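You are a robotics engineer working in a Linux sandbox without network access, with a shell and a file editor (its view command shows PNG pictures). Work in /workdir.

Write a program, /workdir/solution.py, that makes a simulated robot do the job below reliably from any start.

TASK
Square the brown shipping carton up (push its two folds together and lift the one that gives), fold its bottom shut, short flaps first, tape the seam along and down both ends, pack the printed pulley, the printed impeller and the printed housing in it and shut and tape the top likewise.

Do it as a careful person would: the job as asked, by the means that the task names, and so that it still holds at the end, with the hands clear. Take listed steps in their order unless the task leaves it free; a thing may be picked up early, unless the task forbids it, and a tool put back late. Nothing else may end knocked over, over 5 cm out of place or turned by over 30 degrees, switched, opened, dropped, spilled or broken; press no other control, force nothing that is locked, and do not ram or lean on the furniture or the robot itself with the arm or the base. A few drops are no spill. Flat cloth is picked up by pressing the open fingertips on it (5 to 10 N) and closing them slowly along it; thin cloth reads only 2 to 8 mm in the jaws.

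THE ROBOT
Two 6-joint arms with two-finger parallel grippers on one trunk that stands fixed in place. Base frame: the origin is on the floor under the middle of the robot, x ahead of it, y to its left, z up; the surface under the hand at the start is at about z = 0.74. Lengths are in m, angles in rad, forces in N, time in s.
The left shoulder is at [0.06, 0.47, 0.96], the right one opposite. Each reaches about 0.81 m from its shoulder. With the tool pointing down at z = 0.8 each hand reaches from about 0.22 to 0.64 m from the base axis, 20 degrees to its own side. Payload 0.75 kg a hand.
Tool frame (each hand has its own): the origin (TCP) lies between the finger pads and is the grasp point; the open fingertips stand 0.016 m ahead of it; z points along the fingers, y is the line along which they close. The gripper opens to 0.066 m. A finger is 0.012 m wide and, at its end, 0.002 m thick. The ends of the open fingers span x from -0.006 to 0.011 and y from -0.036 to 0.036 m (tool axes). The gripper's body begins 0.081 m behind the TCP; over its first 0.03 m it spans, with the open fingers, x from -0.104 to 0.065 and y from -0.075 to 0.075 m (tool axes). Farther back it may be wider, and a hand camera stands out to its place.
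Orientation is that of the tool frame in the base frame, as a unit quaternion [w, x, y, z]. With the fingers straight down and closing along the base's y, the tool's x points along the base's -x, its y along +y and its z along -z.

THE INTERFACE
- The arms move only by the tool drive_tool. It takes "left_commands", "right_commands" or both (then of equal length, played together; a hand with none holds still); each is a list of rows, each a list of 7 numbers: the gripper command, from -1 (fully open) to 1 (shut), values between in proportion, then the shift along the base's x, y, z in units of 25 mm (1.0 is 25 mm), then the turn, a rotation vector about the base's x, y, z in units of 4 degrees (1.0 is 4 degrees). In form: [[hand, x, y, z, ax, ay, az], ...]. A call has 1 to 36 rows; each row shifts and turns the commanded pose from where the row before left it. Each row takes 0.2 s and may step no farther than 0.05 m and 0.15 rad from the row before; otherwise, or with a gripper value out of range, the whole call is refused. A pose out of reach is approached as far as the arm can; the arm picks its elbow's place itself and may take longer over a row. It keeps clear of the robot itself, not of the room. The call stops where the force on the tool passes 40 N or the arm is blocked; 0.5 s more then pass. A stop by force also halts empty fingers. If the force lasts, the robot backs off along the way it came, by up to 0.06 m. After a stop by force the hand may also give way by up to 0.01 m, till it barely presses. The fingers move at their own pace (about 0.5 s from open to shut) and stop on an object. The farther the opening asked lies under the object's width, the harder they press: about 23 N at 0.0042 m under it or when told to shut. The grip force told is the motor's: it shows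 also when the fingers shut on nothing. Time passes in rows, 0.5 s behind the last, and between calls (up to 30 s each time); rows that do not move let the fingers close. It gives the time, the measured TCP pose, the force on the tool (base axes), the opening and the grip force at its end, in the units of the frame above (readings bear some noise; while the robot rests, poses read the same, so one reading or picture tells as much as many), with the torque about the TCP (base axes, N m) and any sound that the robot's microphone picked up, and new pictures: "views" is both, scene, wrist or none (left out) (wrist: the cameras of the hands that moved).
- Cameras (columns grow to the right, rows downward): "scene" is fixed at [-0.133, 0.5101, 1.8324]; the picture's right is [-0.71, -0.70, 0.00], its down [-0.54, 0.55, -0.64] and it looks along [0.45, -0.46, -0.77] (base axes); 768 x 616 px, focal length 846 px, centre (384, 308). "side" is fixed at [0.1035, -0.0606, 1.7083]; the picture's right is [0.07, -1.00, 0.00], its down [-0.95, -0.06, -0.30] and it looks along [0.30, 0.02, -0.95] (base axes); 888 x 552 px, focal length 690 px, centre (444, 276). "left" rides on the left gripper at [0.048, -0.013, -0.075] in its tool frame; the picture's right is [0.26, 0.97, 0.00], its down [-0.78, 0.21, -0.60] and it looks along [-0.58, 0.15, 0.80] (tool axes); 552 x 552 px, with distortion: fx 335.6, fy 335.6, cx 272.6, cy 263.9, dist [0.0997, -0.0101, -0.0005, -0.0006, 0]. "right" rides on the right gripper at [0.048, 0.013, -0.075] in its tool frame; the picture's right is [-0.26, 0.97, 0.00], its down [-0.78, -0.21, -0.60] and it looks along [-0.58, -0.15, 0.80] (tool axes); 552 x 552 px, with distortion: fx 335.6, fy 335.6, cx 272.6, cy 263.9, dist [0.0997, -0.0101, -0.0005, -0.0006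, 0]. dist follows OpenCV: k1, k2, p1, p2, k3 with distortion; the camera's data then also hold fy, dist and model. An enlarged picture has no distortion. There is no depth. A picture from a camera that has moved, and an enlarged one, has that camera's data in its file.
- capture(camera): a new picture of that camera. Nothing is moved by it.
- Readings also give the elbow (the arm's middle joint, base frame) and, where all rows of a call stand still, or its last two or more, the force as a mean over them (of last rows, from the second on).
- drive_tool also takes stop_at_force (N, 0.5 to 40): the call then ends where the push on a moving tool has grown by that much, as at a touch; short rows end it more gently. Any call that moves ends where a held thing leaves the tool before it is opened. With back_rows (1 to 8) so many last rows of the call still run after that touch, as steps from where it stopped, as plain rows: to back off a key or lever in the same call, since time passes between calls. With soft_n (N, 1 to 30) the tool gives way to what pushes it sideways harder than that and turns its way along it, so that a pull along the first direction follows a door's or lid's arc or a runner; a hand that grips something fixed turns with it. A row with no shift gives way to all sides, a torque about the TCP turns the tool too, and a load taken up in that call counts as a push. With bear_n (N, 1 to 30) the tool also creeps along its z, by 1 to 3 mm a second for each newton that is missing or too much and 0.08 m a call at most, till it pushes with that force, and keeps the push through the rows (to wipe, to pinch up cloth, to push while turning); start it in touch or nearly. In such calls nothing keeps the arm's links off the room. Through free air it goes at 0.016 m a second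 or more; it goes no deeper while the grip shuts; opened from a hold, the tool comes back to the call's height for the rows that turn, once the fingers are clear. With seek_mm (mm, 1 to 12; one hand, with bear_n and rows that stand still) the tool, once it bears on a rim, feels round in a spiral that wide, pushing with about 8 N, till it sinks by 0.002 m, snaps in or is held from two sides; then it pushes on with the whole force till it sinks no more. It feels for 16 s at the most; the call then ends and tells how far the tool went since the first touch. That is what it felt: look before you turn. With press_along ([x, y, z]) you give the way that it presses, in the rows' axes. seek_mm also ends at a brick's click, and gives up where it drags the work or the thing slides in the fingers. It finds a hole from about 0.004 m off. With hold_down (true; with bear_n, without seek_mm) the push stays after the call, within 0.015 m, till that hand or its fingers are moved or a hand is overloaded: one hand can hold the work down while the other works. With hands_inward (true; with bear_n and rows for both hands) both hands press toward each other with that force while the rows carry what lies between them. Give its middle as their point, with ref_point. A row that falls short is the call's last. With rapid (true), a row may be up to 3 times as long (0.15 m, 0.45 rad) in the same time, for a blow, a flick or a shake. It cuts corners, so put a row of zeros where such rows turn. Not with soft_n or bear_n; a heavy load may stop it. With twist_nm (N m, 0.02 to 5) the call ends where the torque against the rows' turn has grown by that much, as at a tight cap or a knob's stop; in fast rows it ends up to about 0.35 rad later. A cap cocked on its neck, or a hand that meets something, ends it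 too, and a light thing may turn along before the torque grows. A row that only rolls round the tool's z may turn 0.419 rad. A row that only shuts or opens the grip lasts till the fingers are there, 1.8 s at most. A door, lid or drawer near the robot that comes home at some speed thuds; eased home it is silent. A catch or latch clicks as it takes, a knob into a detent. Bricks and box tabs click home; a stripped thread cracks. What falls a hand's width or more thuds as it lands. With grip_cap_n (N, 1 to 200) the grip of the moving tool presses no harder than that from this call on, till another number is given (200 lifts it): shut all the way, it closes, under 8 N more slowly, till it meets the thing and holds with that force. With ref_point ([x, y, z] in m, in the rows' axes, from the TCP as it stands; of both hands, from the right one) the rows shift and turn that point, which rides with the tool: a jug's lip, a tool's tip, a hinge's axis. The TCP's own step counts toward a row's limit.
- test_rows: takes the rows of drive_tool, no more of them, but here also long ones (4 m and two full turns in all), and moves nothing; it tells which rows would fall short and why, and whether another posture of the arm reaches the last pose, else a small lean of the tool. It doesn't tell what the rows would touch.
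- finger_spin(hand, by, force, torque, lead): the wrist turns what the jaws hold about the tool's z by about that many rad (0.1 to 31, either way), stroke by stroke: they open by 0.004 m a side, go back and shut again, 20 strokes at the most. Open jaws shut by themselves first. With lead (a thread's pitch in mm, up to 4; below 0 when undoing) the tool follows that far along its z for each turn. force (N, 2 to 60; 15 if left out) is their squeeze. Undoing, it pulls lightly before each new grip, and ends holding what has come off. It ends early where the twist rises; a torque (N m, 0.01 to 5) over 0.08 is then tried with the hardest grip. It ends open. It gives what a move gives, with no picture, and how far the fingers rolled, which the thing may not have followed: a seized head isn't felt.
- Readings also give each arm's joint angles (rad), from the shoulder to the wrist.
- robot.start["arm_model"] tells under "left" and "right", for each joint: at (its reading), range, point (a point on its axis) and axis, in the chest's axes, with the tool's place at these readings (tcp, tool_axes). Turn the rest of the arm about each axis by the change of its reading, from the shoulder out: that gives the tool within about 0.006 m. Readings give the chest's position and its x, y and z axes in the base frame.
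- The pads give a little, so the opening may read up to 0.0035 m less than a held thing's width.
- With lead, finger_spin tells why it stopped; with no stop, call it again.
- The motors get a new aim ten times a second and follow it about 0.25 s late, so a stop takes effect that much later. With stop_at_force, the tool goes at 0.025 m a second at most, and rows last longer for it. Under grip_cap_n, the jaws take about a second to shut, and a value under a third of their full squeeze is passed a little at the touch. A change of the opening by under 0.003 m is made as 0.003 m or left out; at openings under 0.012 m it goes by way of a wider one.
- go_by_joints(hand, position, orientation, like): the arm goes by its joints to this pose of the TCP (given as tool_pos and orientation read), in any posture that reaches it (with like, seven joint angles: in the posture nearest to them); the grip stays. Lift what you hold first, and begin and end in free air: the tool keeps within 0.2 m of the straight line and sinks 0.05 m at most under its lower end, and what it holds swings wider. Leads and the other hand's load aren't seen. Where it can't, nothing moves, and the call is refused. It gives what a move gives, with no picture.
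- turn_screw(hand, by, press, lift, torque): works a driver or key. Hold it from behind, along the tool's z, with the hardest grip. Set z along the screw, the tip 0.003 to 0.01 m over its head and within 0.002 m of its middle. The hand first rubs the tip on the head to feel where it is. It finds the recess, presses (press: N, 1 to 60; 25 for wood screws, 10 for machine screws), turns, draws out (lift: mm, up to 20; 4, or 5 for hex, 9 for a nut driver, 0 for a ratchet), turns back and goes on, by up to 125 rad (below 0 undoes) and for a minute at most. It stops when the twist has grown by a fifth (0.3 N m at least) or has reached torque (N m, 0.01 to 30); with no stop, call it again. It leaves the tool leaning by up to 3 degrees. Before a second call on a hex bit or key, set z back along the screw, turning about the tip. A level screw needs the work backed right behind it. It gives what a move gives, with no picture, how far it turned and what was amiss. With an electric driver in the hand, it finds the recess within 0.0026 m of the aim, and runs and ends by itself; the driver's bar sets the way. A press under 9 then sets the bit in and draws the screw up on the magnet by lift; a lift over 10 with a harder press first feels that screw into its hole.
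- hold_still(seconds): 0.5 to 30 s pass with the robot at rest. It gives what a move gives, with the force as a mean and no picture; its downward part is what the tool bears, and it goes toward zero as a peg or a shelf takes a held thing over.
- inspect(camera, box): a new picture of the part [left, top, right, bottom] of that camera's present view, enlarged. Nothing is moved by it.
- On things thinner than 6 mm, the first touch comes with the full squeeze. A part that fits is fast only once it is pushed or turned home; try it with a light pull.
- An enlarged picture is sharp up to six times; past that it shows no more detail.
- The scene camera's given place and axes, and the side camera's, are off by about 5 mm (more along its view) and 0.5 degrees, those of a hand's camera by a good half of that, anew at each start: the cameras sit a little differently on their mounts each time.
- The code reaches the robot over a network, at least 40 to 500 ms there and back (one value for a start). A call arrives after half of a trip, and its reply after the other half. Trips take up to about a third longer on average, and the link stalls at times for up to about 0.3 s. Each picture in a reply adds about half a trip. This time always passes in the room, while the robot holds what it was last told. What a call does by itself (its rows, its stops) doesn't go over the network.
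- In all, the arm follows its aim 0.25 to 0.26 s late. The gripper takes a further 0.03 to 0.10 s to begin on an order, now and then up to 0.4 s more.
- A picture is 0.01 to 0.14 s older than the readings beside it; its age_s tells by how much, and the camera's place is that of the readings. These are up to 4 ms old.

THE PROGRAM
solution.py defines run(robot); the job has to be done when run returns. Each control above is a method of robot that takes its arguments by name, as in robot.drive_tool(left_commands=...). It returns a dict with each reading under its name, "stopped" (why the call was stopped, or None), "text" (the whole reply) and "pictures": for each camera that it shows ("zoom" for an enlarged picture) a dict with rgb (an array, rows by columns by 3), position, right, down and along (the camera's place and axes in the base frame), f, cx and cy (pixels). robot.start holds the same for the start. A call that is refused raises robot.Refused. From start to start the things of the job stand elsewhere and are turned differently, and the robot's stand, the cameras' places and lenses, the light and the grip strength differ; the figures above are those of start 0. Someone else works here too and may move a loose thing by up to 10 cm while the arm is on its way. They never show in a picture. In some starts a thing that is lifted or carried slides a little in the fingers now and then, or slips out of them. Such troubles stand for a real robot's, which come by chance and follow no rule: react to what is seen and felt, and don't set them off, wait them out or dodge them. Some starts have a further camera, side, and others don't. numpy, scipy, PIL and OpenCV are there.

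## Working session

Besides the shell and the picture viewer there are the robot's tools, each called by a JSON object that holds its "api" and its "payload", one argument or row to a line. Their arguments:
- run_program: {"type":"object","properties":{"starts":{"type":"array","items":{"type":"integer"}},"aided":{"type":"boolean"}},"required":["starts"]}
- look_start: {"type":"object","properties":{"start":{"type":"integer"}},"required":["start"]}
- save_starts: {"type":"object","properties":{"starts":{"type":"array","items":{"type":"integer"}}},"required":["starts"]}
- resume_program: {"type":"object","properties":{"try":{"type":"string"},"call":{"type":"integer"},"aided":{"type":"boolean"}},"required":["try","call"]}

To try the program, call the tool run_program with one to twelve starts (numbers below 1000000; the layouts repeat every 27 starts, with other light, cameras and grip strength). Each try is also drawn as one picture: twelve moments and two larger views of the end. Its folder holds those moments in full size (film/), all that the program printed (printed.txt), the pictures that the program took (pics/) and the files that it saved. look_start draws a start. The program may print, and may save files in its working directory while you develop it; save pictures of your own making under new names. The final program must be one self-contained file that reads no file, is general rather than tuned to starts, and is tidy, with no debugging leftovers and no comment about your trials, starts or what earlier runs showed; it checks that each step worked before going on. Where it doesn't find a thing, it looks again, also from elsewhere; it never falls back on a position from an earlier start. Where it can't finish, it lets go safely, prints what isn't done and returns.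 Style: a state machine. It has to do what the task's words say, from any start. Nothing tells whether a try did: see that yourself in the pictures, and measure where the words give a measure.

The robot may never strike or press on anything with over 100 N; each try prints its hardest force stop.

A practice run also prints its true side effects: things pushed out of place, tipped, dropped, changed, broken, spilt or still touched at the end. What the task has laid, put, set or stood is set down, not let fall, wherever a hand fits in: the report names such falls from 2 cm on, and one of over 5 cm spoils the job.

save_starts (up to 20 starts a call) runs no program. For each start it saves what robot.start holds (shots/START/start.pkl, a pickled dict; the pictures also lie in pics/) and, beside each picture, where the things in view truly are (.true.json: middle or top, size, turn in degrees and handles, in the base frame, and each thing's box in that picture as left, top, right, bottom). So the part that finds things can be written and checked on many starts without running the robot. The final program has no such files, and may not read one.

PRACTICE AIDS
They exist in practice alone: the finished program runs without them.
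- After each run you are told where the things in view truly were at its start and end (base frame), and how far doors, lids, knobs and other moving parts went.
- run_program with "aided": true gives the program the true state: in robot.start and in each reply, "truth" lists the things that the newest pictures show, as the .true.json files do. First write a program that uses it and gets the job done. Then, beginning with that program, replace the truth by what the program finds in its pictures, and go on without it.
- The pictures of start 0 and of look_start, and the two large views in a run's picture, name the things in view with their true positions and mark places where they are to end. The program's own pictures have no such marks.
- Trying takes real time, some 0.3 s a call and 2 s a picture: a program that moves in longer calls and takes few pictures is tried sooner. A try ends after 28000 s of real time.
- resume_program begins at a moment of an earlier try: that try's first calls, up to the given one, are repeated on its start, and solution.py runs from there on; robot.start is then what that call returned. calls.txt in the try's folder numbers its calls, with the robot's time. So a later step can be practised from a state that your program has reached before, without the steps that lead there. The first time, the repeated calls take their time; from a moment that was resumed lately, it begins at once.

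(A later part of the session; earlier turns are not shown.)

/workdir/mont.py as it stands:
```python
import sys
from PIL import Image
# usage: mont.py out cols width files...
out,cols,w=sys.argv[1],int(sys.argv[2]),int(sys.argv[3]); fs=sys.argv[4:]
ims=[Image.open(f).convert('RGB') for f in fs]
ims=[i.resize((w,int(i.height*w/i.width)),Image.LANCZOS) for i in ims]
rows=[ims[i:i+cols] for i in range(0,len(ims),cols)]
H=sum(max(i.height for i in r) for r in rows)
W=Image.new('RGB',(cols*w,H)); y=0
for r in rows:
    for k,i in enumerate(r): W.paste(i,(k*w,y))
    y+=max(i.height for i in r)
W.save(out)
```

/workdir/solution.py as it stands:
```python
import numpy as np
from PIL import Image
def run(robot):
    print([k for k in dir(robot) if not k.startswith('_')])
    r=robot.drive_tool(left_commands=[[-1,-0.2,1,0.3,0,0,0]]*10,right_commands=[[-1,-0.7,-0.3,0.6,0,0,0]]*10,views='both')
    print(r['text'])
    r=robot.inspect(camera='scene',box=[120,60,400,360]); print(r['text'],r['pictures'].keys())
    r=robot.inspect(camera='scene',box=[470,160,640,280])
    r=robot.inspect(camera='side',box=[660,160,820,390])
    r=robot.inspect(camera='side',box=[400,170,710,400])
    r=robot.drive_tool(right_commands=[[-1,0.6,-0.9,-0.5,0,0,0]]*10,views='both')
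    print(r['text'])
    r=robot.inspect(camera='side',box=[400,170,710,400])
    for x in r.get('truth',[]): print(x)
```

View /tmp/m.png

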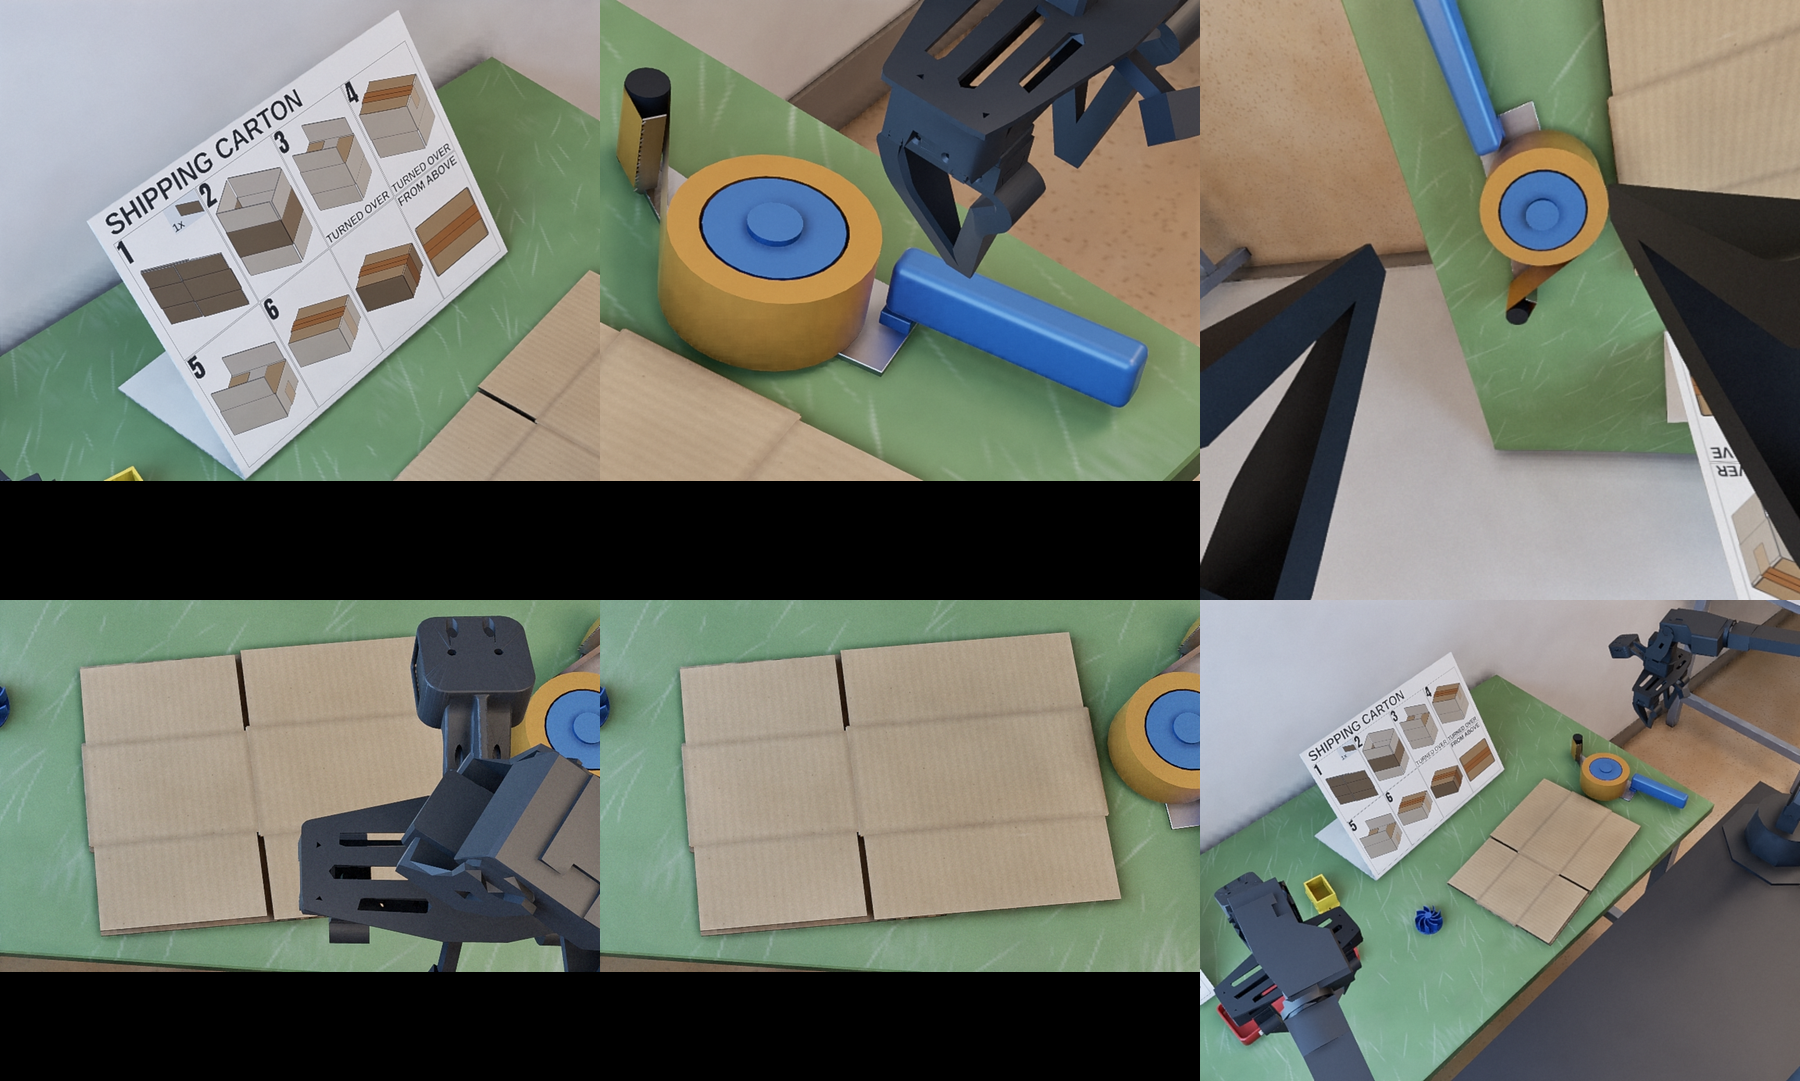

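```bash
cd /workdir; mkdir -p dev; cat > dev/base.py <<'E'
import math, time
import numpy as np
import cv2
from scipy.spatial.transform import Rotation as Rot

def unit(v):
    v=np.asarray(v,float); return v/np.linalg.norm(v)
def rotv(v): return Rot.from_rotvec(np.asarray(v,float)).as_matrix()
def logr(R): return Rot.from_matrix(R).as_rotvec()
def quat2R(q): return Rot.from_quat([q[1],q[2],q[3],q[0]]).as_matrix()
def R2quat(R):
    q=Rot.from_matrix(R).as_quat(); return [float(q[3]),float(q[0]),float(q[1]),float(q[2])]
def Rz(a): return rotv([0,0,a])
def frame_zy(z,y):
    z=unit(z); y=np.asarray(y,float); y=unit(y-z*(y@z)); return np.column_stack([np.cross(y,z),y,z])
def frame_zx(z,x):
    z=unit(z); x=np.asarray(x,float); x=unit(x-z*(x@z)); return np.column_stack([x,np.cross(z,x),z])
DOWN=frame_zy([0,0,-1],[0,1,0])
rad=math.radians; deg=math.degrees
def V(*a): return np.array(a,float)
np.set_printoptions(precision=4,suppress=True,linewidth=160)

class Bot:
    def __init__(s,robot):
        s.r=robot; s.last=robot.start; s.truth={}
        s.cmd={h:s.pose(h) for h in('left','right')}
        s.grip={h:(-1. if s.last[h+'_finger_gap']>.06 else 1.) for h in('left','right')}
        s.take(robot.start)
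    def take(s,r):
        if 'left_tool_pos' in r: s.last=r
        for t in r.get('truth',[]) or []: s.truth[t['name'].replace('brown shipping ','')]=t
        return r
    def pose(s,h): return V(*s.last[h+'_tool_pos']),quat2R(s.last[h+'_orientation'])
    def force(s,h): return V(*s.last[h+'_ft_force'])
    def path(s,paths,grips=None,**kw):
        # paths: {hand:[(p,R),...]} one pose a row
        n=max(len(v) for v in paths.values()); r=None
        for k in range(0,n,36):
            args={}
            for h,ps in paths.items():
                p,R=s.cmd[h]; rows=[]
                for i in range(k,min(n,k+36)):
                    q,S=ps[min(i,len(ps)-1)][:2]
                    if len(ps[min(i,len(ps)-1)])>2: s.grip[h]=ps[min(i,len(ps)-1)][2]
                    rows.append([float(s.grip[h]),*((q-p)/.025).tolist(),*(logr(S@R.T)/rad(4)).tolist()]); p,R=q,S
                args[h+'_commands']=rows; s.cmd[h]=(p,R)
            k2=dict(kw)
            if k+36<n: k2.pop('views',None)
            r=s.take(s.r.drive_tool(**args,**k2))
            if r['stopped']:
                print('STOP',r['stopped'])
                for h in paths: s.cmd[h]=s.pose(h)
                break
        return r
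    def move(s,step=.03,turn=.12,n=None,hold=0,**kw):
        goals={h:kw.pop(h) for h in('left','right') if h in kw}
        N=1
        for h,g in goals.items():
            p,R=s.cmd[h]; N=max(N,math.ceil(np.linalg.norm(g[0]-p)/step),math.ceil(np.linalg.norm(logr(g[1]@R.T))/turn))
        N=max(N,n or 1); paths={}
        for h,g in goals.items():
            p,R=s.cmd[h]; w=logr(g[1]@R.T)
            if len(g)>2: s.grip[h]=g[2]
            paths[h]=[(p+(g[0]-p)*i/N,rotv(w*i/N)@R) for i in range(1,N+1)]+[(g[0],g[1])]*hold
        return s.path(paths,**kw)
    def show(s,h,tag=''):
        p,R=s.pose(h); q,S=s.cmd[h]
        print(tag,h,'t=%.1f'%s.last['clock'],'p',p,'err mm',np.round((p-q)*1e3,1),'deg',np.round(np.degrees(logr(R@S.T)),1),'F',s.force(h),'gap',s.last[h+'_finger_gap'])
E
cat > dev/mk.sh <<'E'
#!/bin/bash
cd /workdir; cat "$@" > solution.py; python3 -m py_compile solution.py
E
chmod +x dev/mk.sh
cat > dev/e1.py <<'E'
def run(robot):
    b=Bot(robot); t0=time.time()
    b.move(left=(V(.25,.4,1.1),DOWN),right=(V(.42,-.45,.95),DOWN)); b.show('right')
    for i in range(4):
        b.move(right=(b.cmd['right'][0]+V(0,0,-.002),DOWN)); b.show('right')
    for i in range(3):
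        b.move(right=(b.cmd['right'][0]+V(0,0,.02),DOWN)); b.show('right')
        b.move(right=(b.cmd['right'][0]-V(0,0,.02),DOWN)); b.show('right')
    print(time.time()-t0)
    # camera straight down over the gun
    cam=np.column_stack([[-.26,.97,0],[-.78,-.21,-.6],[-.58,-.15,.8]]); U,_,Vt=np.linalg.svd(cam); cam=U@Vt
    def look(eye,tgt,right):
        C=frame_zx(tgt-eye,right); R=C@cam.T
        b.move(right=(eye-R@V(.048,.013,-.075),R)); b.show('right')
        return robot.capture(camera='right')
    look(V(.47,-.45,1.0),V(.50,-.45,.77),V(0,1,0))
    robot.inspect(camera='right',box=[170,100,370,300])
    look(V(.55,-.44,.93),V(.58,-.44,.77),V(0,1,0))
    robot.inspect(camera='right',box=[190,110,350,270])
    look(V(.36,-.47,1.0),V(.40,-.47,.77),V(0,1,0))
    look(V(.46,-.62,.92),V(.55,-.44,.76),V(-1,0.5,0))
    robot.inspect(camera='right',box=[190,150,350,310])
    b.move(right=(V(.3,-.55,1.1),DOWN)); b.show('right')
    robot.inspect(camera='side',box=[680,160,790,250])
    robot.inspect(camera='side',box=[660,160,820,390])
    robot.inspect(camera='scene',box=[470,170,520,240])
    robot.inspect(camera='side',box=[345,0,660,150])
    print(time.time()-t0)
E
dev/mk.sh dev/base.py dev/e1.py
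```

```text
(no output)
```

{"api": "run_program", "payload": {
  "starts": [0]
}}

```text
start 0: the program ran to its end; ended at 27 s after 27 calls; force stops 0; side effects: none; picture: runs/004_start0/film.png
truly, at the start (base frame, m): brown shipping carton middle [0.401, -0.113, 0.742], turned -81.0 degrees; printed pulley middle [0.512, 0.267, 0.755], turned -21.0 degrees; brown shipping carton inside top [0.357, -0.119, 0.818], turned -81.0 degrees; printed impeller middle [0.464, 0.101, 0.754], turned -113.0 degrees; printed housing middle [0.661, 0.212, 0.757], turned -10.0 degrees; brown shipping carton left wall middle [0.395, -0.078, 0.748], turned to 2.0 degrees (shut 90.0, open 0.0); brown shipping carton left bottom flap middle [0.312, -0.091, 0.748], turned to 0.0 degrees (shut 90.0, open 0.0); brown shipping carton front bottom flap middle [0.313, -0.126, 0.742], turned to 0.0 degrees (shut 90.0, open 0.0); brown shipping carton left top flap middle [0.479, -0.065, 0.748], turned to 0.0 degrees (shut 90.0, open 0.0); brown shipping carton front top flap middle [0.489, -0.099, 0.742], turned to 0.0 degrees (shut 90.0, open 0.0); brown shipping carton back wall middle [0.424, -0.261, 0.751], turned to 178.0 degrees (shut 90.0, open 0.0); brown shipping carton back bottom flap middle [0.336, -0.274, 0.751], turned to 0.0 degrees (shut 90.0, open 0.0); brown shipping carton back top flap middle [0.511, -0.247, 0.751], turned to 0.0 degrees (shut 90.0, open 0.0); leaflet middle [0.733, -0.091, 0.873], turned -84.0 degrees; blue tape gun middle [0.425, -0.452, 0.769], turned 11.0 degrees
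truly, at the end (base frame, m): brown shipping carton middle [0.401, -0.113, 0.742], turned -81.0 degrees; printed pulley middle [0.512, 0.267, 0.755], turned -21.0 degrees; brown shipping carton inside top [0.357, -0.119, 0.818], turned -81.0 degrees; printed impeller middle [0.464, 0.101, 0.754], turned -113.0 degrees; printed housing middle [0.661, 0.212, 0.757], turned -10.0 degrees; blue tape gun middle [0.425, -0.452, 0.769], turned 11.0 degrees; brown shipping carton right bottom flap middle [0.345, -0.308, 0.744], turned to -0.0 degrees (shut 90.0, open 0.0)
truly, parts that move: brown shipping carton left wall turns from 90 (shut) to 0 (open) degrees: 2 at the start, 2 to 2 on the way, 2 at the end; brown shipping carton left bottom flap turns from 90 (shut) to 0 (open) degrees: 0 at the start, 0 to 0 on the way, 0 at the end; brown shipping carton front bottom flap turns from 90 (shut) to 0 (open) degrees: 0 at the start, 0 to 0 on the way, 0 at the end; brown shipping carton left top flap turns from 90 (shut) to 0 (open) degrees: 0 at the start, 0 to 0 on the way, 0 at the end; brown shipping carton front top flap turns from 90 (shut) to 0 (open) degrees: 0 at the start, 0 to 0 on the way, 0 at the end; brown shipping carton back wall turns from 90 (shut) to 0 (open) degrees: 178 at the start, 178 to 178 on the way, 178 at the end; brown shipping carton back bottom flap turns from 90 (shut) to 0 (open) degrees: 0 at the start, 0 to 0 on the way, 0 at the end; brown shipping carton back top flap turns from 90 (shut) to 0 (open) degrees: 0 at the start, 0 to 0 on the way, 0 at the end
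 right t=2.9 p [ 0.42   -0.4493  0.9508] err mm [0.  0.7 0.8] deg [ 0.9  0.3 -0.3] F [9.  0.6 1. ] gap 0.0659
 right t=3.8 p [ 0.4205 -0.4491  0.9506] err mm [0.5 0.9 2.6] deg [ 1.   0.2 -0.3] F [6.6 1.6 0.5] gap 0.0659
 right t=4.7 p [ 0.4211 -0.4489  0.9497] err mm [1.1 1.1 3.7] deg [ 1.  -0.  -0.2] F [5.4 1.  1.7] gap 0.0659
 right t=5.6 p [ 0.4214 -0.4491  0.9492] err mm [1.4 0.9 5.2] deg [ 1.  -0.2 -0.3] F [5.1 0.2 2.3] gap 0.0659
 right t=6.5 p [ 0.4209 -0.4491  0.9478] err mm [0.9 0.9 5.8] deg [ 1.  -0.2 -0.3] F [4.1 0.7 3.1] gap 0.0659
 right t=7.5 p [ 0.4168 -0.4493  0.9567] err mm [-3.2  0.7 -5.3] deg [ 0.9  1.3 -0.2] F [ 0.6  0.  -5.4] gap 0.0659
 right t=8.4 p [ 0.4208 -0.4492  0.9489] err mm [0.8 0.8 6.9] deg [ 1.  -0.5 -0.3] F [0.3 0.4 4.7] gap 0.0659
 right t=9.3 p [ 0.4169 -0.4493  0.9564] err mm [-3.1  0.7 -5.6] deg [ 1.   1.3 -0.2] F [-1.2  0.5 -5.6] gap 0.0659
 right t=10.2 p [ 0.4198 -0.449   0.9488] err mm [-0.2  1.   6.8] deg [ 1.  -0.3 -0.3] F [3.7 0.2 3.8] gap 0.0659
 right t=11.2 p [ 0.4158 -0.4494  0.9564] err mm [-4.2  0.6 -5.6] deg [ 1.   1.3 -0.2] F [-1.1 -0.6 -5.6] gap 0.0659
 right t=12.1 p [ 0.42   -0.4489  0.9493] err mm [0.  1.1 7.3] deg [ 1.  -0.5 -0.2] F [1.5 0.2 3.3] gap 0.0659
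12.752012252807617
 right t=13.8 p [ 0.4731 -0.4474  0.9126] err mm [-3.6  3.   2.3] deg [ 0.9  0.3 -0.7] F [-12.6   0.5  -1.5] gap 0.0659
 right t=16.2 p [ 0.5594 -0.4421  0.8414] err mm [-2.3 -1.7  0.6] deg [ 1.1  0.5 -0.7] F [-22.3  -1.4   0.7] gap 0.0659
 right t=18.9 p [ 0.3711 -0.4669  0.9113] err mm [0.6 3.5 0.7] deg [ 1.   0.5 -0.5] F [ 9.7  1.5 -1.4] gap 0.0659
 right t=22.1 p [ 0.4845 -0.5572  0.8638] err mm [-5.9  2.8  3.6] deg [1.3 2.4 0.3] F [-10.4   3.9   1.8] gap 0.0659
 right t=25.8 p [ 0.3021 -0.5503  1.1009] err mm [ 2.1 -0.3  0.9] deg [1.8 0.6 0.7] F [-0.7  0.1 -5.7] gap 0.0659
36.44237160682678
```

```bash
cd /workdir; P=runs/004_start0/pics; ls $P | grep png | tr '\n' ' '; python3 mont.py /tmp/m.png 4 480 $(ls $P/0[1-9]*.png | head -11)
```

```text
000_left.png 000_right.png 000_scene.png 000_side.png 015_right.png 016_zoom.png 019_right.png 020_zoom.png 022_right.png 025_right.png 026_zoom.png 028_zoom.png 029_zoom.png 030_zoom.png 031_zoom.png 
```

View /tmp/m.png

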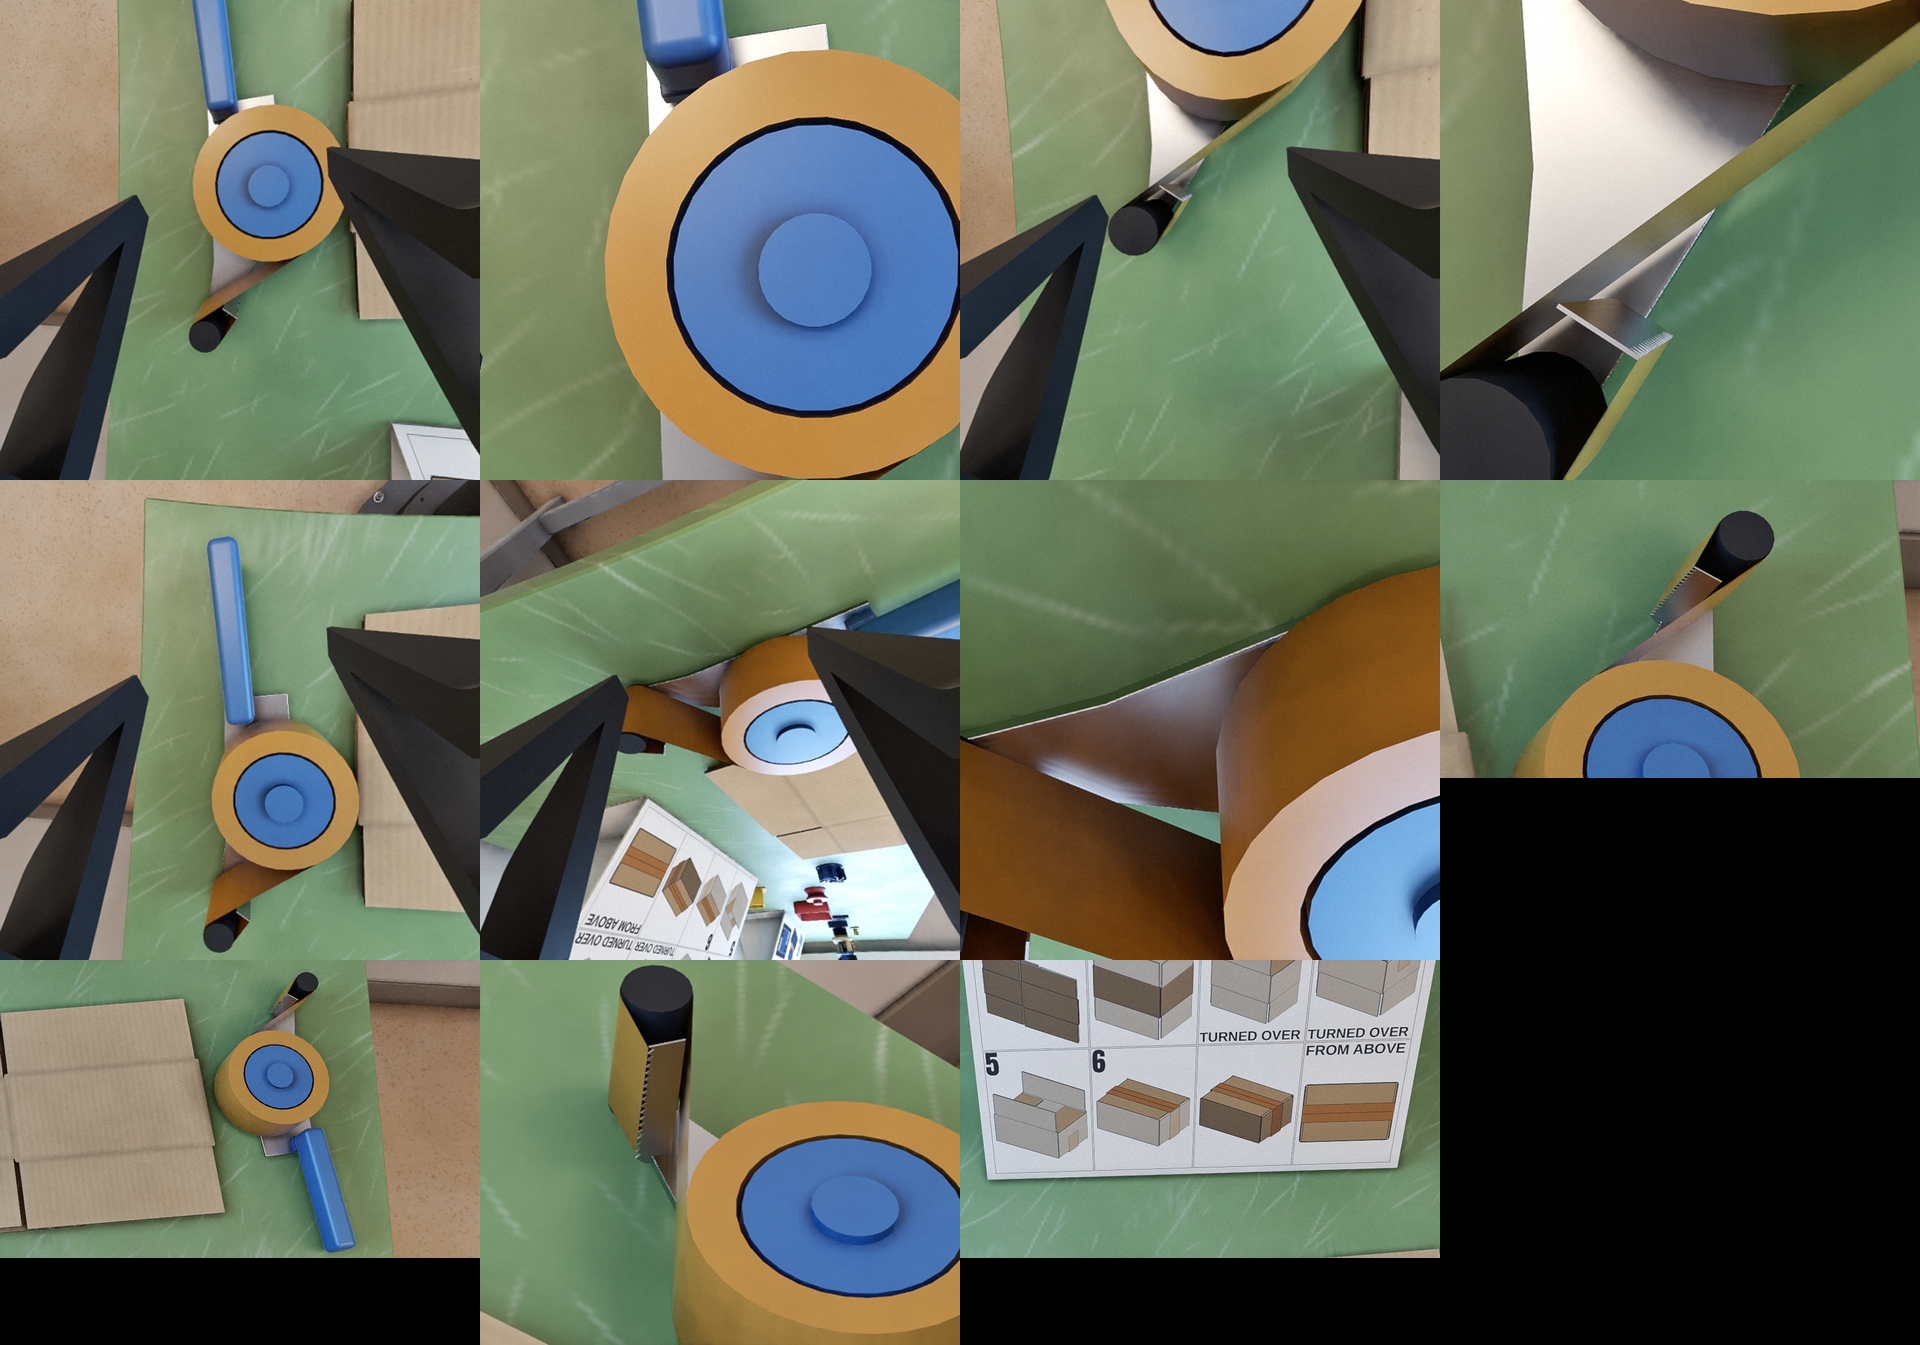

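```bash
cd /workdir; cat > dev/cam.py <<'E'
import json,numpy as np,cv2
from PIL import Image
def load(path):
    j=json.load(open(path.replace('.png','.json'))); j={k:(np.array(v) if isinstance(v,list) else v) for k,v in j.items()}
    j['rgb']=np.array(Image.open(path).convert('RGB')); return j
def proj(c,P):
    d=np.asarray(P,float)-c['position']; x=d@c['right']/(d@c['along']); y=d@c['down']/(d@c['along'])
    if c.get('dist') is not None:
        k1,k2,p1,p2,k3=c['dist']; r=x*x+y*y; g=1+k1*r+k2*r*r+k3*r**3
        x,y=x*g+2*p1*x*y+p2*(r+2*x*x),y*g+p1*(r+2*y*y)+2*p2*x*y
    return np.stack([c['cx']+c['f']*x,c['cy']+c.get('fy',c['f'])*y],-1)
def ortho(c,o,u,v,ur,vr,res):
    U,Vv=np.meshgrid(np.arange(ur[0],ur[1],res),np.arange(vr[1],vr[0],-res))
    P=o+U[...,None]*u+Vv[...,None]*v; m=proj(c,P).astype(np.float32)
    return cv2.remap(c['rgb'],m[...,0]-.5,m[...,1]-.5,cv2.INTER_LINEAR)
def grid(im,ur,vr,res,st=.01):
    im=im.copy()
    for a in np.arange(np.ceil(ur[0]/st)*st,ur[1],st):
        x=int(round((a-ur[0])/res)); k=int(round(a/st))
        im[:,x]=(im[:,x]*(.5 if k%5==0 else .8)+(127 if k%5==0 else 50)).astype(np.uint8)
        if k%2==0: cv2.putText(im,str(int(round(a*1000))),(x+1,10),0,.35,(255,255,0),1)
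    for a in np.arange(np.ceil(vr[0]/st)*st,vr[1],st):
        y=min(im.shape[0]-1,int(round((vr[1]-a)/res))); k=int(round(a/st))
        im[y]=(im[y]*(.5 if k%5==0 else .8)+(127 if k%5==0 else 50)).astype(np.uint8)
        if k%2==0: cv2.putText(im,str(int(round(a*1000))),(1,y-1),0,.35,(255,255,0),1)
    return im
E
cat runs/004_start0/pics/029_zoom.json; python3 - <<'E'
import sys; sys.path.insert(0,'dev')
from cam import *
a=np.radians(11); u=np.array([np.cos(a),np.sin(a),0]); v=np.array([-np.sin(a),np.cos(a),0])
c=load('runs/004_start0/pics/029_zoom.png'); ur=(-.17,.18); vr=(-.08,.08); res=.00025
A=grid(ortho(c,np.array([.425,-.452,.794]),u,v,ur,vr,res),ur,vr,res)
c=load('runs/004_start0/pics/022_right.png')
B=grid(ortho(c,np.array([.425,-.452,.794]),u,v,ur,vr,res),ur,vr,res)
Image.fromarray(np.vstack([A,B])).save('/tmp/m.png')
E
```

```text
{"position": [0.1035, -0.0606, 1.7083], "right": [0.0665, -0.9978, 0.0], "down": [-0.9503, -0.0634, -0.3048], "along": [0.3041, 0.0203, -0.9524], "f": 1655.2, "cx": -177.6, "cy": 278.4, "age_s": 0.111}
```

View /tmp/m.png

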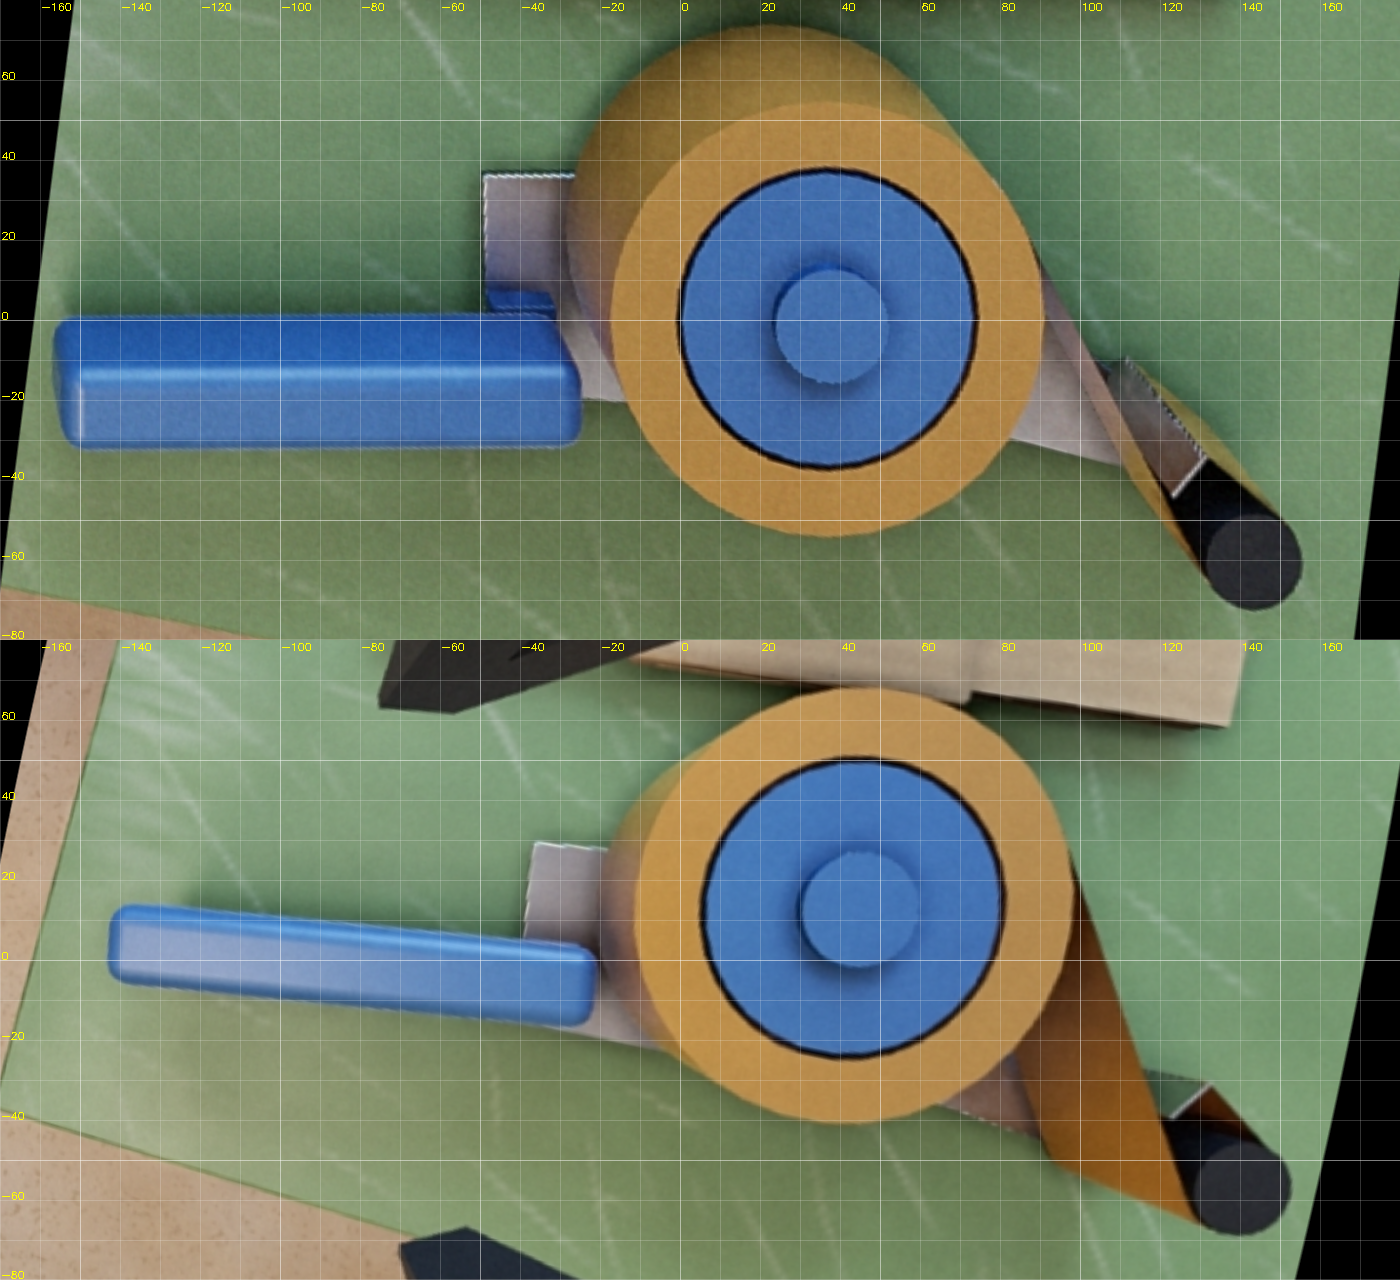

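```bash
cd /workdir
cat > dev/kin.py <<'E'
SHOULDER={'left':V(.06,.47,.96),'right':V(.06,-.47,.96)}
UPPER,BEND,FORE,HAND=.30594,math.atan2(.06,.3),.3,.2
LIM=np.array([[-3.054,3.054],[-1.815,1.2217],[.035,3.106],[-3.054,3.054],[-1.8326,2.199],[-3.054,3.054]])
def Rx(a): return rotv([a,0,0])
def Ry(a): return rotv([0,a,0])
FLANGE=np.array([[0,0,1.],[0,1,0],[-1,0,0]])
def fk(h,q):
    sg=-1 if h=='left' else 1
    A=Rz(sg*q[0]); e=SHOULDER[h]+A@Ry(q[1]+BEND)@V(0,0,UPPER)
    B=A@Ry(q[1]+q[2]-math.pi/2); w=e+B@V(FORE,0,0)
    C=B@Rx(sg*q[3])@Ry(q[4])@Rx(sg*q[5])
    return w+C@V(HAND,0,0),C@FLANGE,e,w
def ik(h,p,R,like=None):
    sg=-1 if h=='left' else 1
    d=p-R[:,2]*HAND-SHOULDER[h]; r=np.linalg.norm(d)
    c=(UPPER**2+r*r-FORE**2)/(2*UPPER*r)
    if abs(c)>1: return None
    a=math.atan2(d[1],d[0]); el=math.atan2(math.hypot(d[0],d[1]),d[2]); q1=el-math.acos(c)-BEND
    e=V(math.sin(q1+BEND),math.cos(q1+BEND))*UPPER
    pit=math.atan2(-(d[2]-e[1]),math.hypot(d[0],d[1])-e[0]); q2=pit-q1+math.pi/2
    M=(Rz(a)@Ry(pit)).T@R@FLANGE.T
    out=[]
    for s in(1,-1):
        q4=s*math.acos(np.clip(M[0,0],-1,1)); q3=math.atan2(s*M[1,0],-s*M[2,0]); q5=math.atan2(s*M[0,1],s*M[0,2])
        out.append(V(sg*a,q1,q2,sg*q3,q4,sg*q5))
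    if like is None: return min(out,key=lambda q:abs(q[3]))
    return min(out,key=lambda q:np.abs((q-like+math.pi)%(2*math.pi)-math.pi).sum())
def joints(r,h): return np.delete(V(*r[h+'_joint angles']),2)
E
python3 - <<'E'
exec(open('dev/base.py').read()); exec(open('dev/kin.py').read())
import pickle
for s in (0,5):
  st=pickle.load(open(f'shots/{s}/start.pkl','rb'))
  for h in('left','right'):
    q=joints(st,h); p,R,e,w=fk(h,q); print(p,st[h+'_tool_pos'],logr(R@quat2R(st[h+'_orientation']).T),ik(h,p,R)-q, st['arm_model'][h]['axis'][4],st['arm_model'][h]['point'][1],st['chest position'])
E
cat > dev/dbg.py <<'E'
def tr(b,tag='',cam='scene'):
    b.truth={}
    b.take(b.r.capture(camera=cam))
    T=b.truth; c=T.get('carton')
    print(tag,'| carton',c and (c['centre'],c['yaw'],c['tilt']),{k.replace('carton ','').replace(' flap',''):v['now'] for k,v in T.items() if 'now' in v})
    return T
def tilted(az,el,y=None,x=None):
    z=V(math.cos(rad(az))*math.cos(rad(el)),math.sin(rad(az))*math.cos(rad(el)),-math.sin(rad(el)))
    if y is not None: return frame_zy(z,y)
    if x is not None: return frame_zx(z,x)
    return frame_zx(z,[0,0,-1] if el<89 else -V(math.cos(rad(az)),math.sin(rad(az)),0))
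def tip(p,R,g=None):
    return (V(*p)-R[:,2]*.016,R) if g is None else (V(*p)-R[:,2]*.016,R,g)
E
cat > dev/e2.py <<'E'
def run(robot):
    b=Bot(robot); T=b.truth; c=V(*T['carton']['centre']); print(c)
    RL=tilted(-90,60); RR=tilted(90,60)
    yl=c[1]+.11; yr=c[1]-.26; x=c[0]
    b.move(left=tip((x,yl+.02,.85),RL,-1),right=tip((x,yr-.02,.85),RR,-1))
    b.move(left=tip((x,yl+.02,.76),RL),right=tip((x,yr-.02,.76),RR)); b.show('left'); b.show('right')
    for z in(.75,.745,.74,.735):
        b.move(left=tip((x,yl+.02,z),RL),right=tip((x,yr-.02,z),RR)); b.show('left',z); b.show('right',z)
    tr(b,'down')
    b.move(left=tip((x,yl-.003,.739),RL),right=tip((x,yr+.008,.739),RR),step=.005); b.show('left'); b.show('right')
    tr(b,'pushed')
    robot.inspect(camera='side',box=[300,150,800,450])
    py=c[1]-.11
    for a0,a1 in((2,15),(15,40),(40,70),(70,95)):
        b.path({'right':[tip((x,py-.138*math.cos(rad(a))+.004*math.sin(rad(a)),.739+.138*math.sin(rad(a))),RR) for a in np.linspace(a0,a1,8)]})
        b.show('left'); b.show('right'); tr(b,a1)
    b.move(right=(b.cmd['right'][0]+V(0,-.1,0.02),RR),step=.01); tr(b,'released')
    robot.hold_still(seconds=10); tr(b,'later')
E
dev/mk.sh dev/base.py dev/kin.py dev/dbg.py dev/e2.py
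```

```text
[0.3098 0.1721 1.063 ] [0.3097, 0.1727, 1.0636] [-0.0009  0.0004  0.    ] [ 0.  0.  0. -0.  0. -0.] [-0.6423, 0.7654, -0.0396] [0.06, 0.47, 0.0] [0.0, -0.0001, 0.9601]
[ 0.3919 -0.1398  0.9723] [0.3915, -0.1402, 0.9726] [ 0.0017 -0.0007 -0.0012] [ 0.  0. -0. -0.  0.  0.] [0.7035, 0.6988, -0.1293] [0.06, -0.47, 0.0] [0.0, -0.0001, 0.9601]
[0.3404 0.0964 1.0397] [0.3401, 0.0968, 1.0399] [-0.0001 -0.0005 -0.    ] [ 0.  0.  0. -0. -0.  0.] [-0.5976, 0.7967, -0.0906] [0.06, 0.47, 0.0] [-0.0001, -0.0001, 0.96]
[ 0.3641 -0.2038  0.9901] [0.3638, -0.2039, 0.9906] [-0.0007  0.0009  0.001 ] [ 0.  0. -0. -0.  0.  0.] [0.7399, 0.6482, -0.1802] [0.06, -0.47, 0.0] [-0.0001, -0.0001, 0.96]
```

{"api": "run_program", "payload": {
  "starts": [15],
  "aided": true
}}

```text
start 15: the program ran to its end; ended at 36 s after 22 calls; force stops 0; side effects: order carton left is still touched; picture: runs/005_start15/film.png
truly, at the start (base frame, m): brown shipping carton middle [0.37, -0.095, 0.742], turned -90.0 degrees; printed pulley middle [0.282, 0.121, 0.755], turned -2.0 degrees; brown shipping carton inside top [0.325, -0.095, 0.818], turned -90.0 degrees; printed impeller middle [0.585, 0.117, 0.754], turned 124.0 degrees; printed housing middle [0.429, 0.256, 0.757], turned -140.0 degrees; brown shipping carton left wall middle [0.37, -0.06, 0.748], turned to 2.0 degrees (shut 90.0, open 0.0); brown shipping carton left bottom flap middle [0.285, -0.06, 0.748], turned to 0.0 degrees (shut 90.0, open 0.0); brown shipping carton front bottom flap middle [0.281, -0.095, 0.742], turned to 0.0 degrees (shut 90.0, open 0.0); brown shipping carton back wall middle [0.37, -0.245, 0.751], turned to 178.0 degrees (shut 90.0, open 0.0); brown shipping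 carton back bottom flap middle [0.281, -0.245, 0.751], turned to 0.0 degrees (shut 90.0, open 0.0); brown shipping carton left top flap middle [0.455, -0.06, 0.748], turned to 0.0 degrees (shut 90.0, open 0.0); brown shipping carton front top flap middle [0.459, -0.095, 0.742], turned to 0.0 degrees (shut 90.0, open 0.0); brown shipping carton right wall middle [0.37, -0.28, 0.744], turned to 2.0 degrees (shut 90.0, open 0.0); brown shipping carton back top flap middle [0.459, -0.245, 0.751], turned to 0.0 degrees (shut 90.0, open 0.0); brown shipping carton right bottom flap middle [0.285, -0.28, 0.744], turned to -0.0 degrees (shut 90.0, open 0.0); brown shipping carton right top flap middle [0.455, -0.28, 0.744], turned to -0.0 degrees (shut 90.0, open 0.0)
truly, at the end (base frame, m): brown shipping carton middle [0.376, -0.092, 0.742], turned -87.0 degrees; printed pulley middle [0.282, 0.121, 0.755], turned -2.0 degrees; brown shipping carton inside top [0.331, -0.094, 0.818], turned -87.0 degrees; printed impeller middle [0.585, 0.117, 0.754], turned 124.0 degrees; printed housing middle [0.429, 0.256, 0.757], turned -140.0 degrees; brown shipping carton left wall middle [0.373, -0.047, 0.782], turned to 29.6 degrees (shut 90.0, open 0.0); brown shipping carton left top flap middle [0.458, -0.043, 0.782], turned to 0.0 degrees (shut 90.0, open 0.0); brown shipping carton back wall middle [0.382, -0.223, 0.82], turned to 150.4 degrees (shut 90.0, open 0.0); brown shipping carton left bottom flap middle [0.289, -0.051, 0.782], turned to 0.0 degrees (shut 90.0, open 0.0); brown shipping carton right wall middle [0.384, -0.268, 0.779], turned to 29.6 degrees (shut 90.0, open 0.0); brown shipping carton back bottom flap middle [0.293, -0.227, 0.82], turned to 0.0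 degrees (shut 90.0, open 0.0); brown shipping carton front top flap middle [0.464, -0.088, 0.742], turned to 0.2 degrees (shut 90.0, open 0.0); brown shipping carton right bottom flap middle [0.299, -0.272, 0.779], turned to -0.0 degrees (shut 90.0, open 0.0); brown shipping carton front bottom flap middle [0.287, -0.097, 0.742], turned to 0.1 degrees (shut 90.0, open 0.0); brown shipping carton back top flap middle [0.47, -0.218, 0.82], turned to 0.0 degrees (shut 90.0, open 0.0); brown shipping carton right top flap middle [0.469, -0.264, 0.779], turned to -0.0 degrees (shut 90.0, open 0.0)
truly, parts that move: brown shipping carton left wall turns from 90 (shut) to 0 (open) degrees: 2 at the start, 2 to 82.8 on the way, 29.6 at the end; brown shipping carton left bottom flap turns from 90 (shut) to 0 (open) degrees: 0 at the start, 0 to 0 on the way, 0 at the end; brown shipping carton front bottom flap turns from 90 (shut) to 0 (open) degrees: 0 at the start, 0 to 0.1 on the way, 0.1 at the end; brown shipping carton back wall turns from 90 (shut) to 0 (open) degrees: 178 at the start, 97.2 to 178 on the way, 150.4 at the end; brown shipping carton back bottom flap turns from 90 (shut) to 0 (open) degrees: 0 at the start, 0 to 0 on the way, 0 at the end; brown shipping carton left top flap turns from 90 (shut) to 0 (open) degrees: 0 at the start, 0 to 0 on the way, 0 at the end; brown shipping carton front top flap turns from 90 (shut) to 0 (open) degrees: 0 at the start, 0 to 0.2 on the way, 0.2 at the end; brown shipping carton right wall turns from 90 (shut) to 0 (open) degrees: 2 at the start, 2 to 82.8 on the way, 29.6 at the end
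0.0, 'back bottom': 0.0, 'back top': 0.0, 'front bottom': 0.0}
 left t=13.4 p [0.3691 0.0294 0.7532] err mm [-0.9  9.4  0.3] deg [ 0.5  1.9 -0.5] F [-5.4 10.4  5.5] gap 0.0659
 right t=13.4 p [ 0.3708 -0.3554  0.7895] err mm [  0.8 -10.1   0.9] deg [ 0.1  1.9 -1. ] F [ 3.8 -6.3 -6.2] gap 0.0659
15 | carton ([0.367, -0.085, 0.75], -88.0, 4) {'left wall': 2.0, 'left top': 0.0, 'right bottom': -0.0, 'back wall': 178.0, 'left bottom': 0.0, 'front top': 0.0, 'back bottom': 0.0, 'back top': 0.0, 'front bottom': 0.0}
 left t=16.1 p [0.3701 0.0316 0.7532] err mm [ 0.1 11.6  0.3] deg [ 0.8  1.9 -0.6] F [-3.8 11.4  8.3] gap 0.0659
 right t=16.1 p [ 0.3737 -0.3444  0.8409] err mm [  3.7 -28.3  -0.7] deg [-0.8  1.5 -2. ] F [ -1.5 -17.7  -3.2] gap 0.0659
40 | carton ([0.367, -0.082, 0.765], -89.0, 12) {'left wall': 2.0, 'left top': 0.0, 'right bottom': -0.0, 'back wall': 178.0, 'left bottom': 0.0, 'front top': 0.0, 'back bottom': 0.0, 'back top': 0.0, 'front bottom': 0.0}
 left t=18.6 p [0.3779 0.0379 0.7539] err mm [ 7.9 17.9  1. ] deg [0.8 1.8 0.1] F [-3.5 14.8  9.9] gap 0.0659
 right t=18.6 p [ 0.3764 -0.2714  0.8895] err mm [  6.4 -15.    7. ] deg [ 0.2  1.2 -1.2] F [ -2.4 -10.6   7.1] gap 0.0659
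70 | carton ([0.376, -0.082, 0.742], -88.0, 0) {'left wall': 62.6, 'right wall': 62.6, 'left top': 0.0, 'right bottom': -0.0, 'left bottom': 0.0, 'back wall': 117.4, 'right top': -0.0, 'front top': 0.1, 'back bottom': -0.0, 'back top': -0.0, 'front bottom': 0.1}
 left t=21.2 p [0.3878 0.043  0.7534] err mm [17.8 23.   0.5] deg [0.6 1.6 1.8] F [-2.  16.8  5. ] gap 0.0659
 right t=21.2 p [ 0.3793 -0.2195  0.9065] err mm [  9.3 -22.5  16.2] deg [ 0.5  1.2 -1.9] F [-14.3 -25.2  24.1] gap 0.0659
95 | carton ([0.383, -0.081, 0.742], -89.0, 0) {'left wall': 82.8, 'right wall': 82.8, 'left top': 0.0, 'left bottom': 0.0, 'right bottom': -0.0, 'back wall': 97.2, 'right top': -0.0, 'back bottom': -0.0, 'front top': 0.2, 'back top': -0.0, 'front bottom': 0.1}
released | carton ([0.375, -0.091, 0.742], -87.0, 0) {'left wall': 29.6, 'left top': -0.0, 'back wall': 150.4, 'left bottom': -0.0, 'right wall': 29.6, 'back bottom': -0.0, 'front top': 0.2, 'right bottom': -0.0, 'front bottom': 0.1, 'back top': -0.0, 'right top': -0.0}
later | carton ([0.376, -0.092, 0.742], -87.0, 0) {'left wall': 29.6, 'left top': 0.0, 'back wall': 150.4, 'left bottom': 0.0, 'right wall': 29.6, 'back bottom': 0.0, 'front top': 0.2, 'right bottom': -0.0, 'front bottom': 0.1, 'back top': 0.0, 'right top': -0.0}
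```

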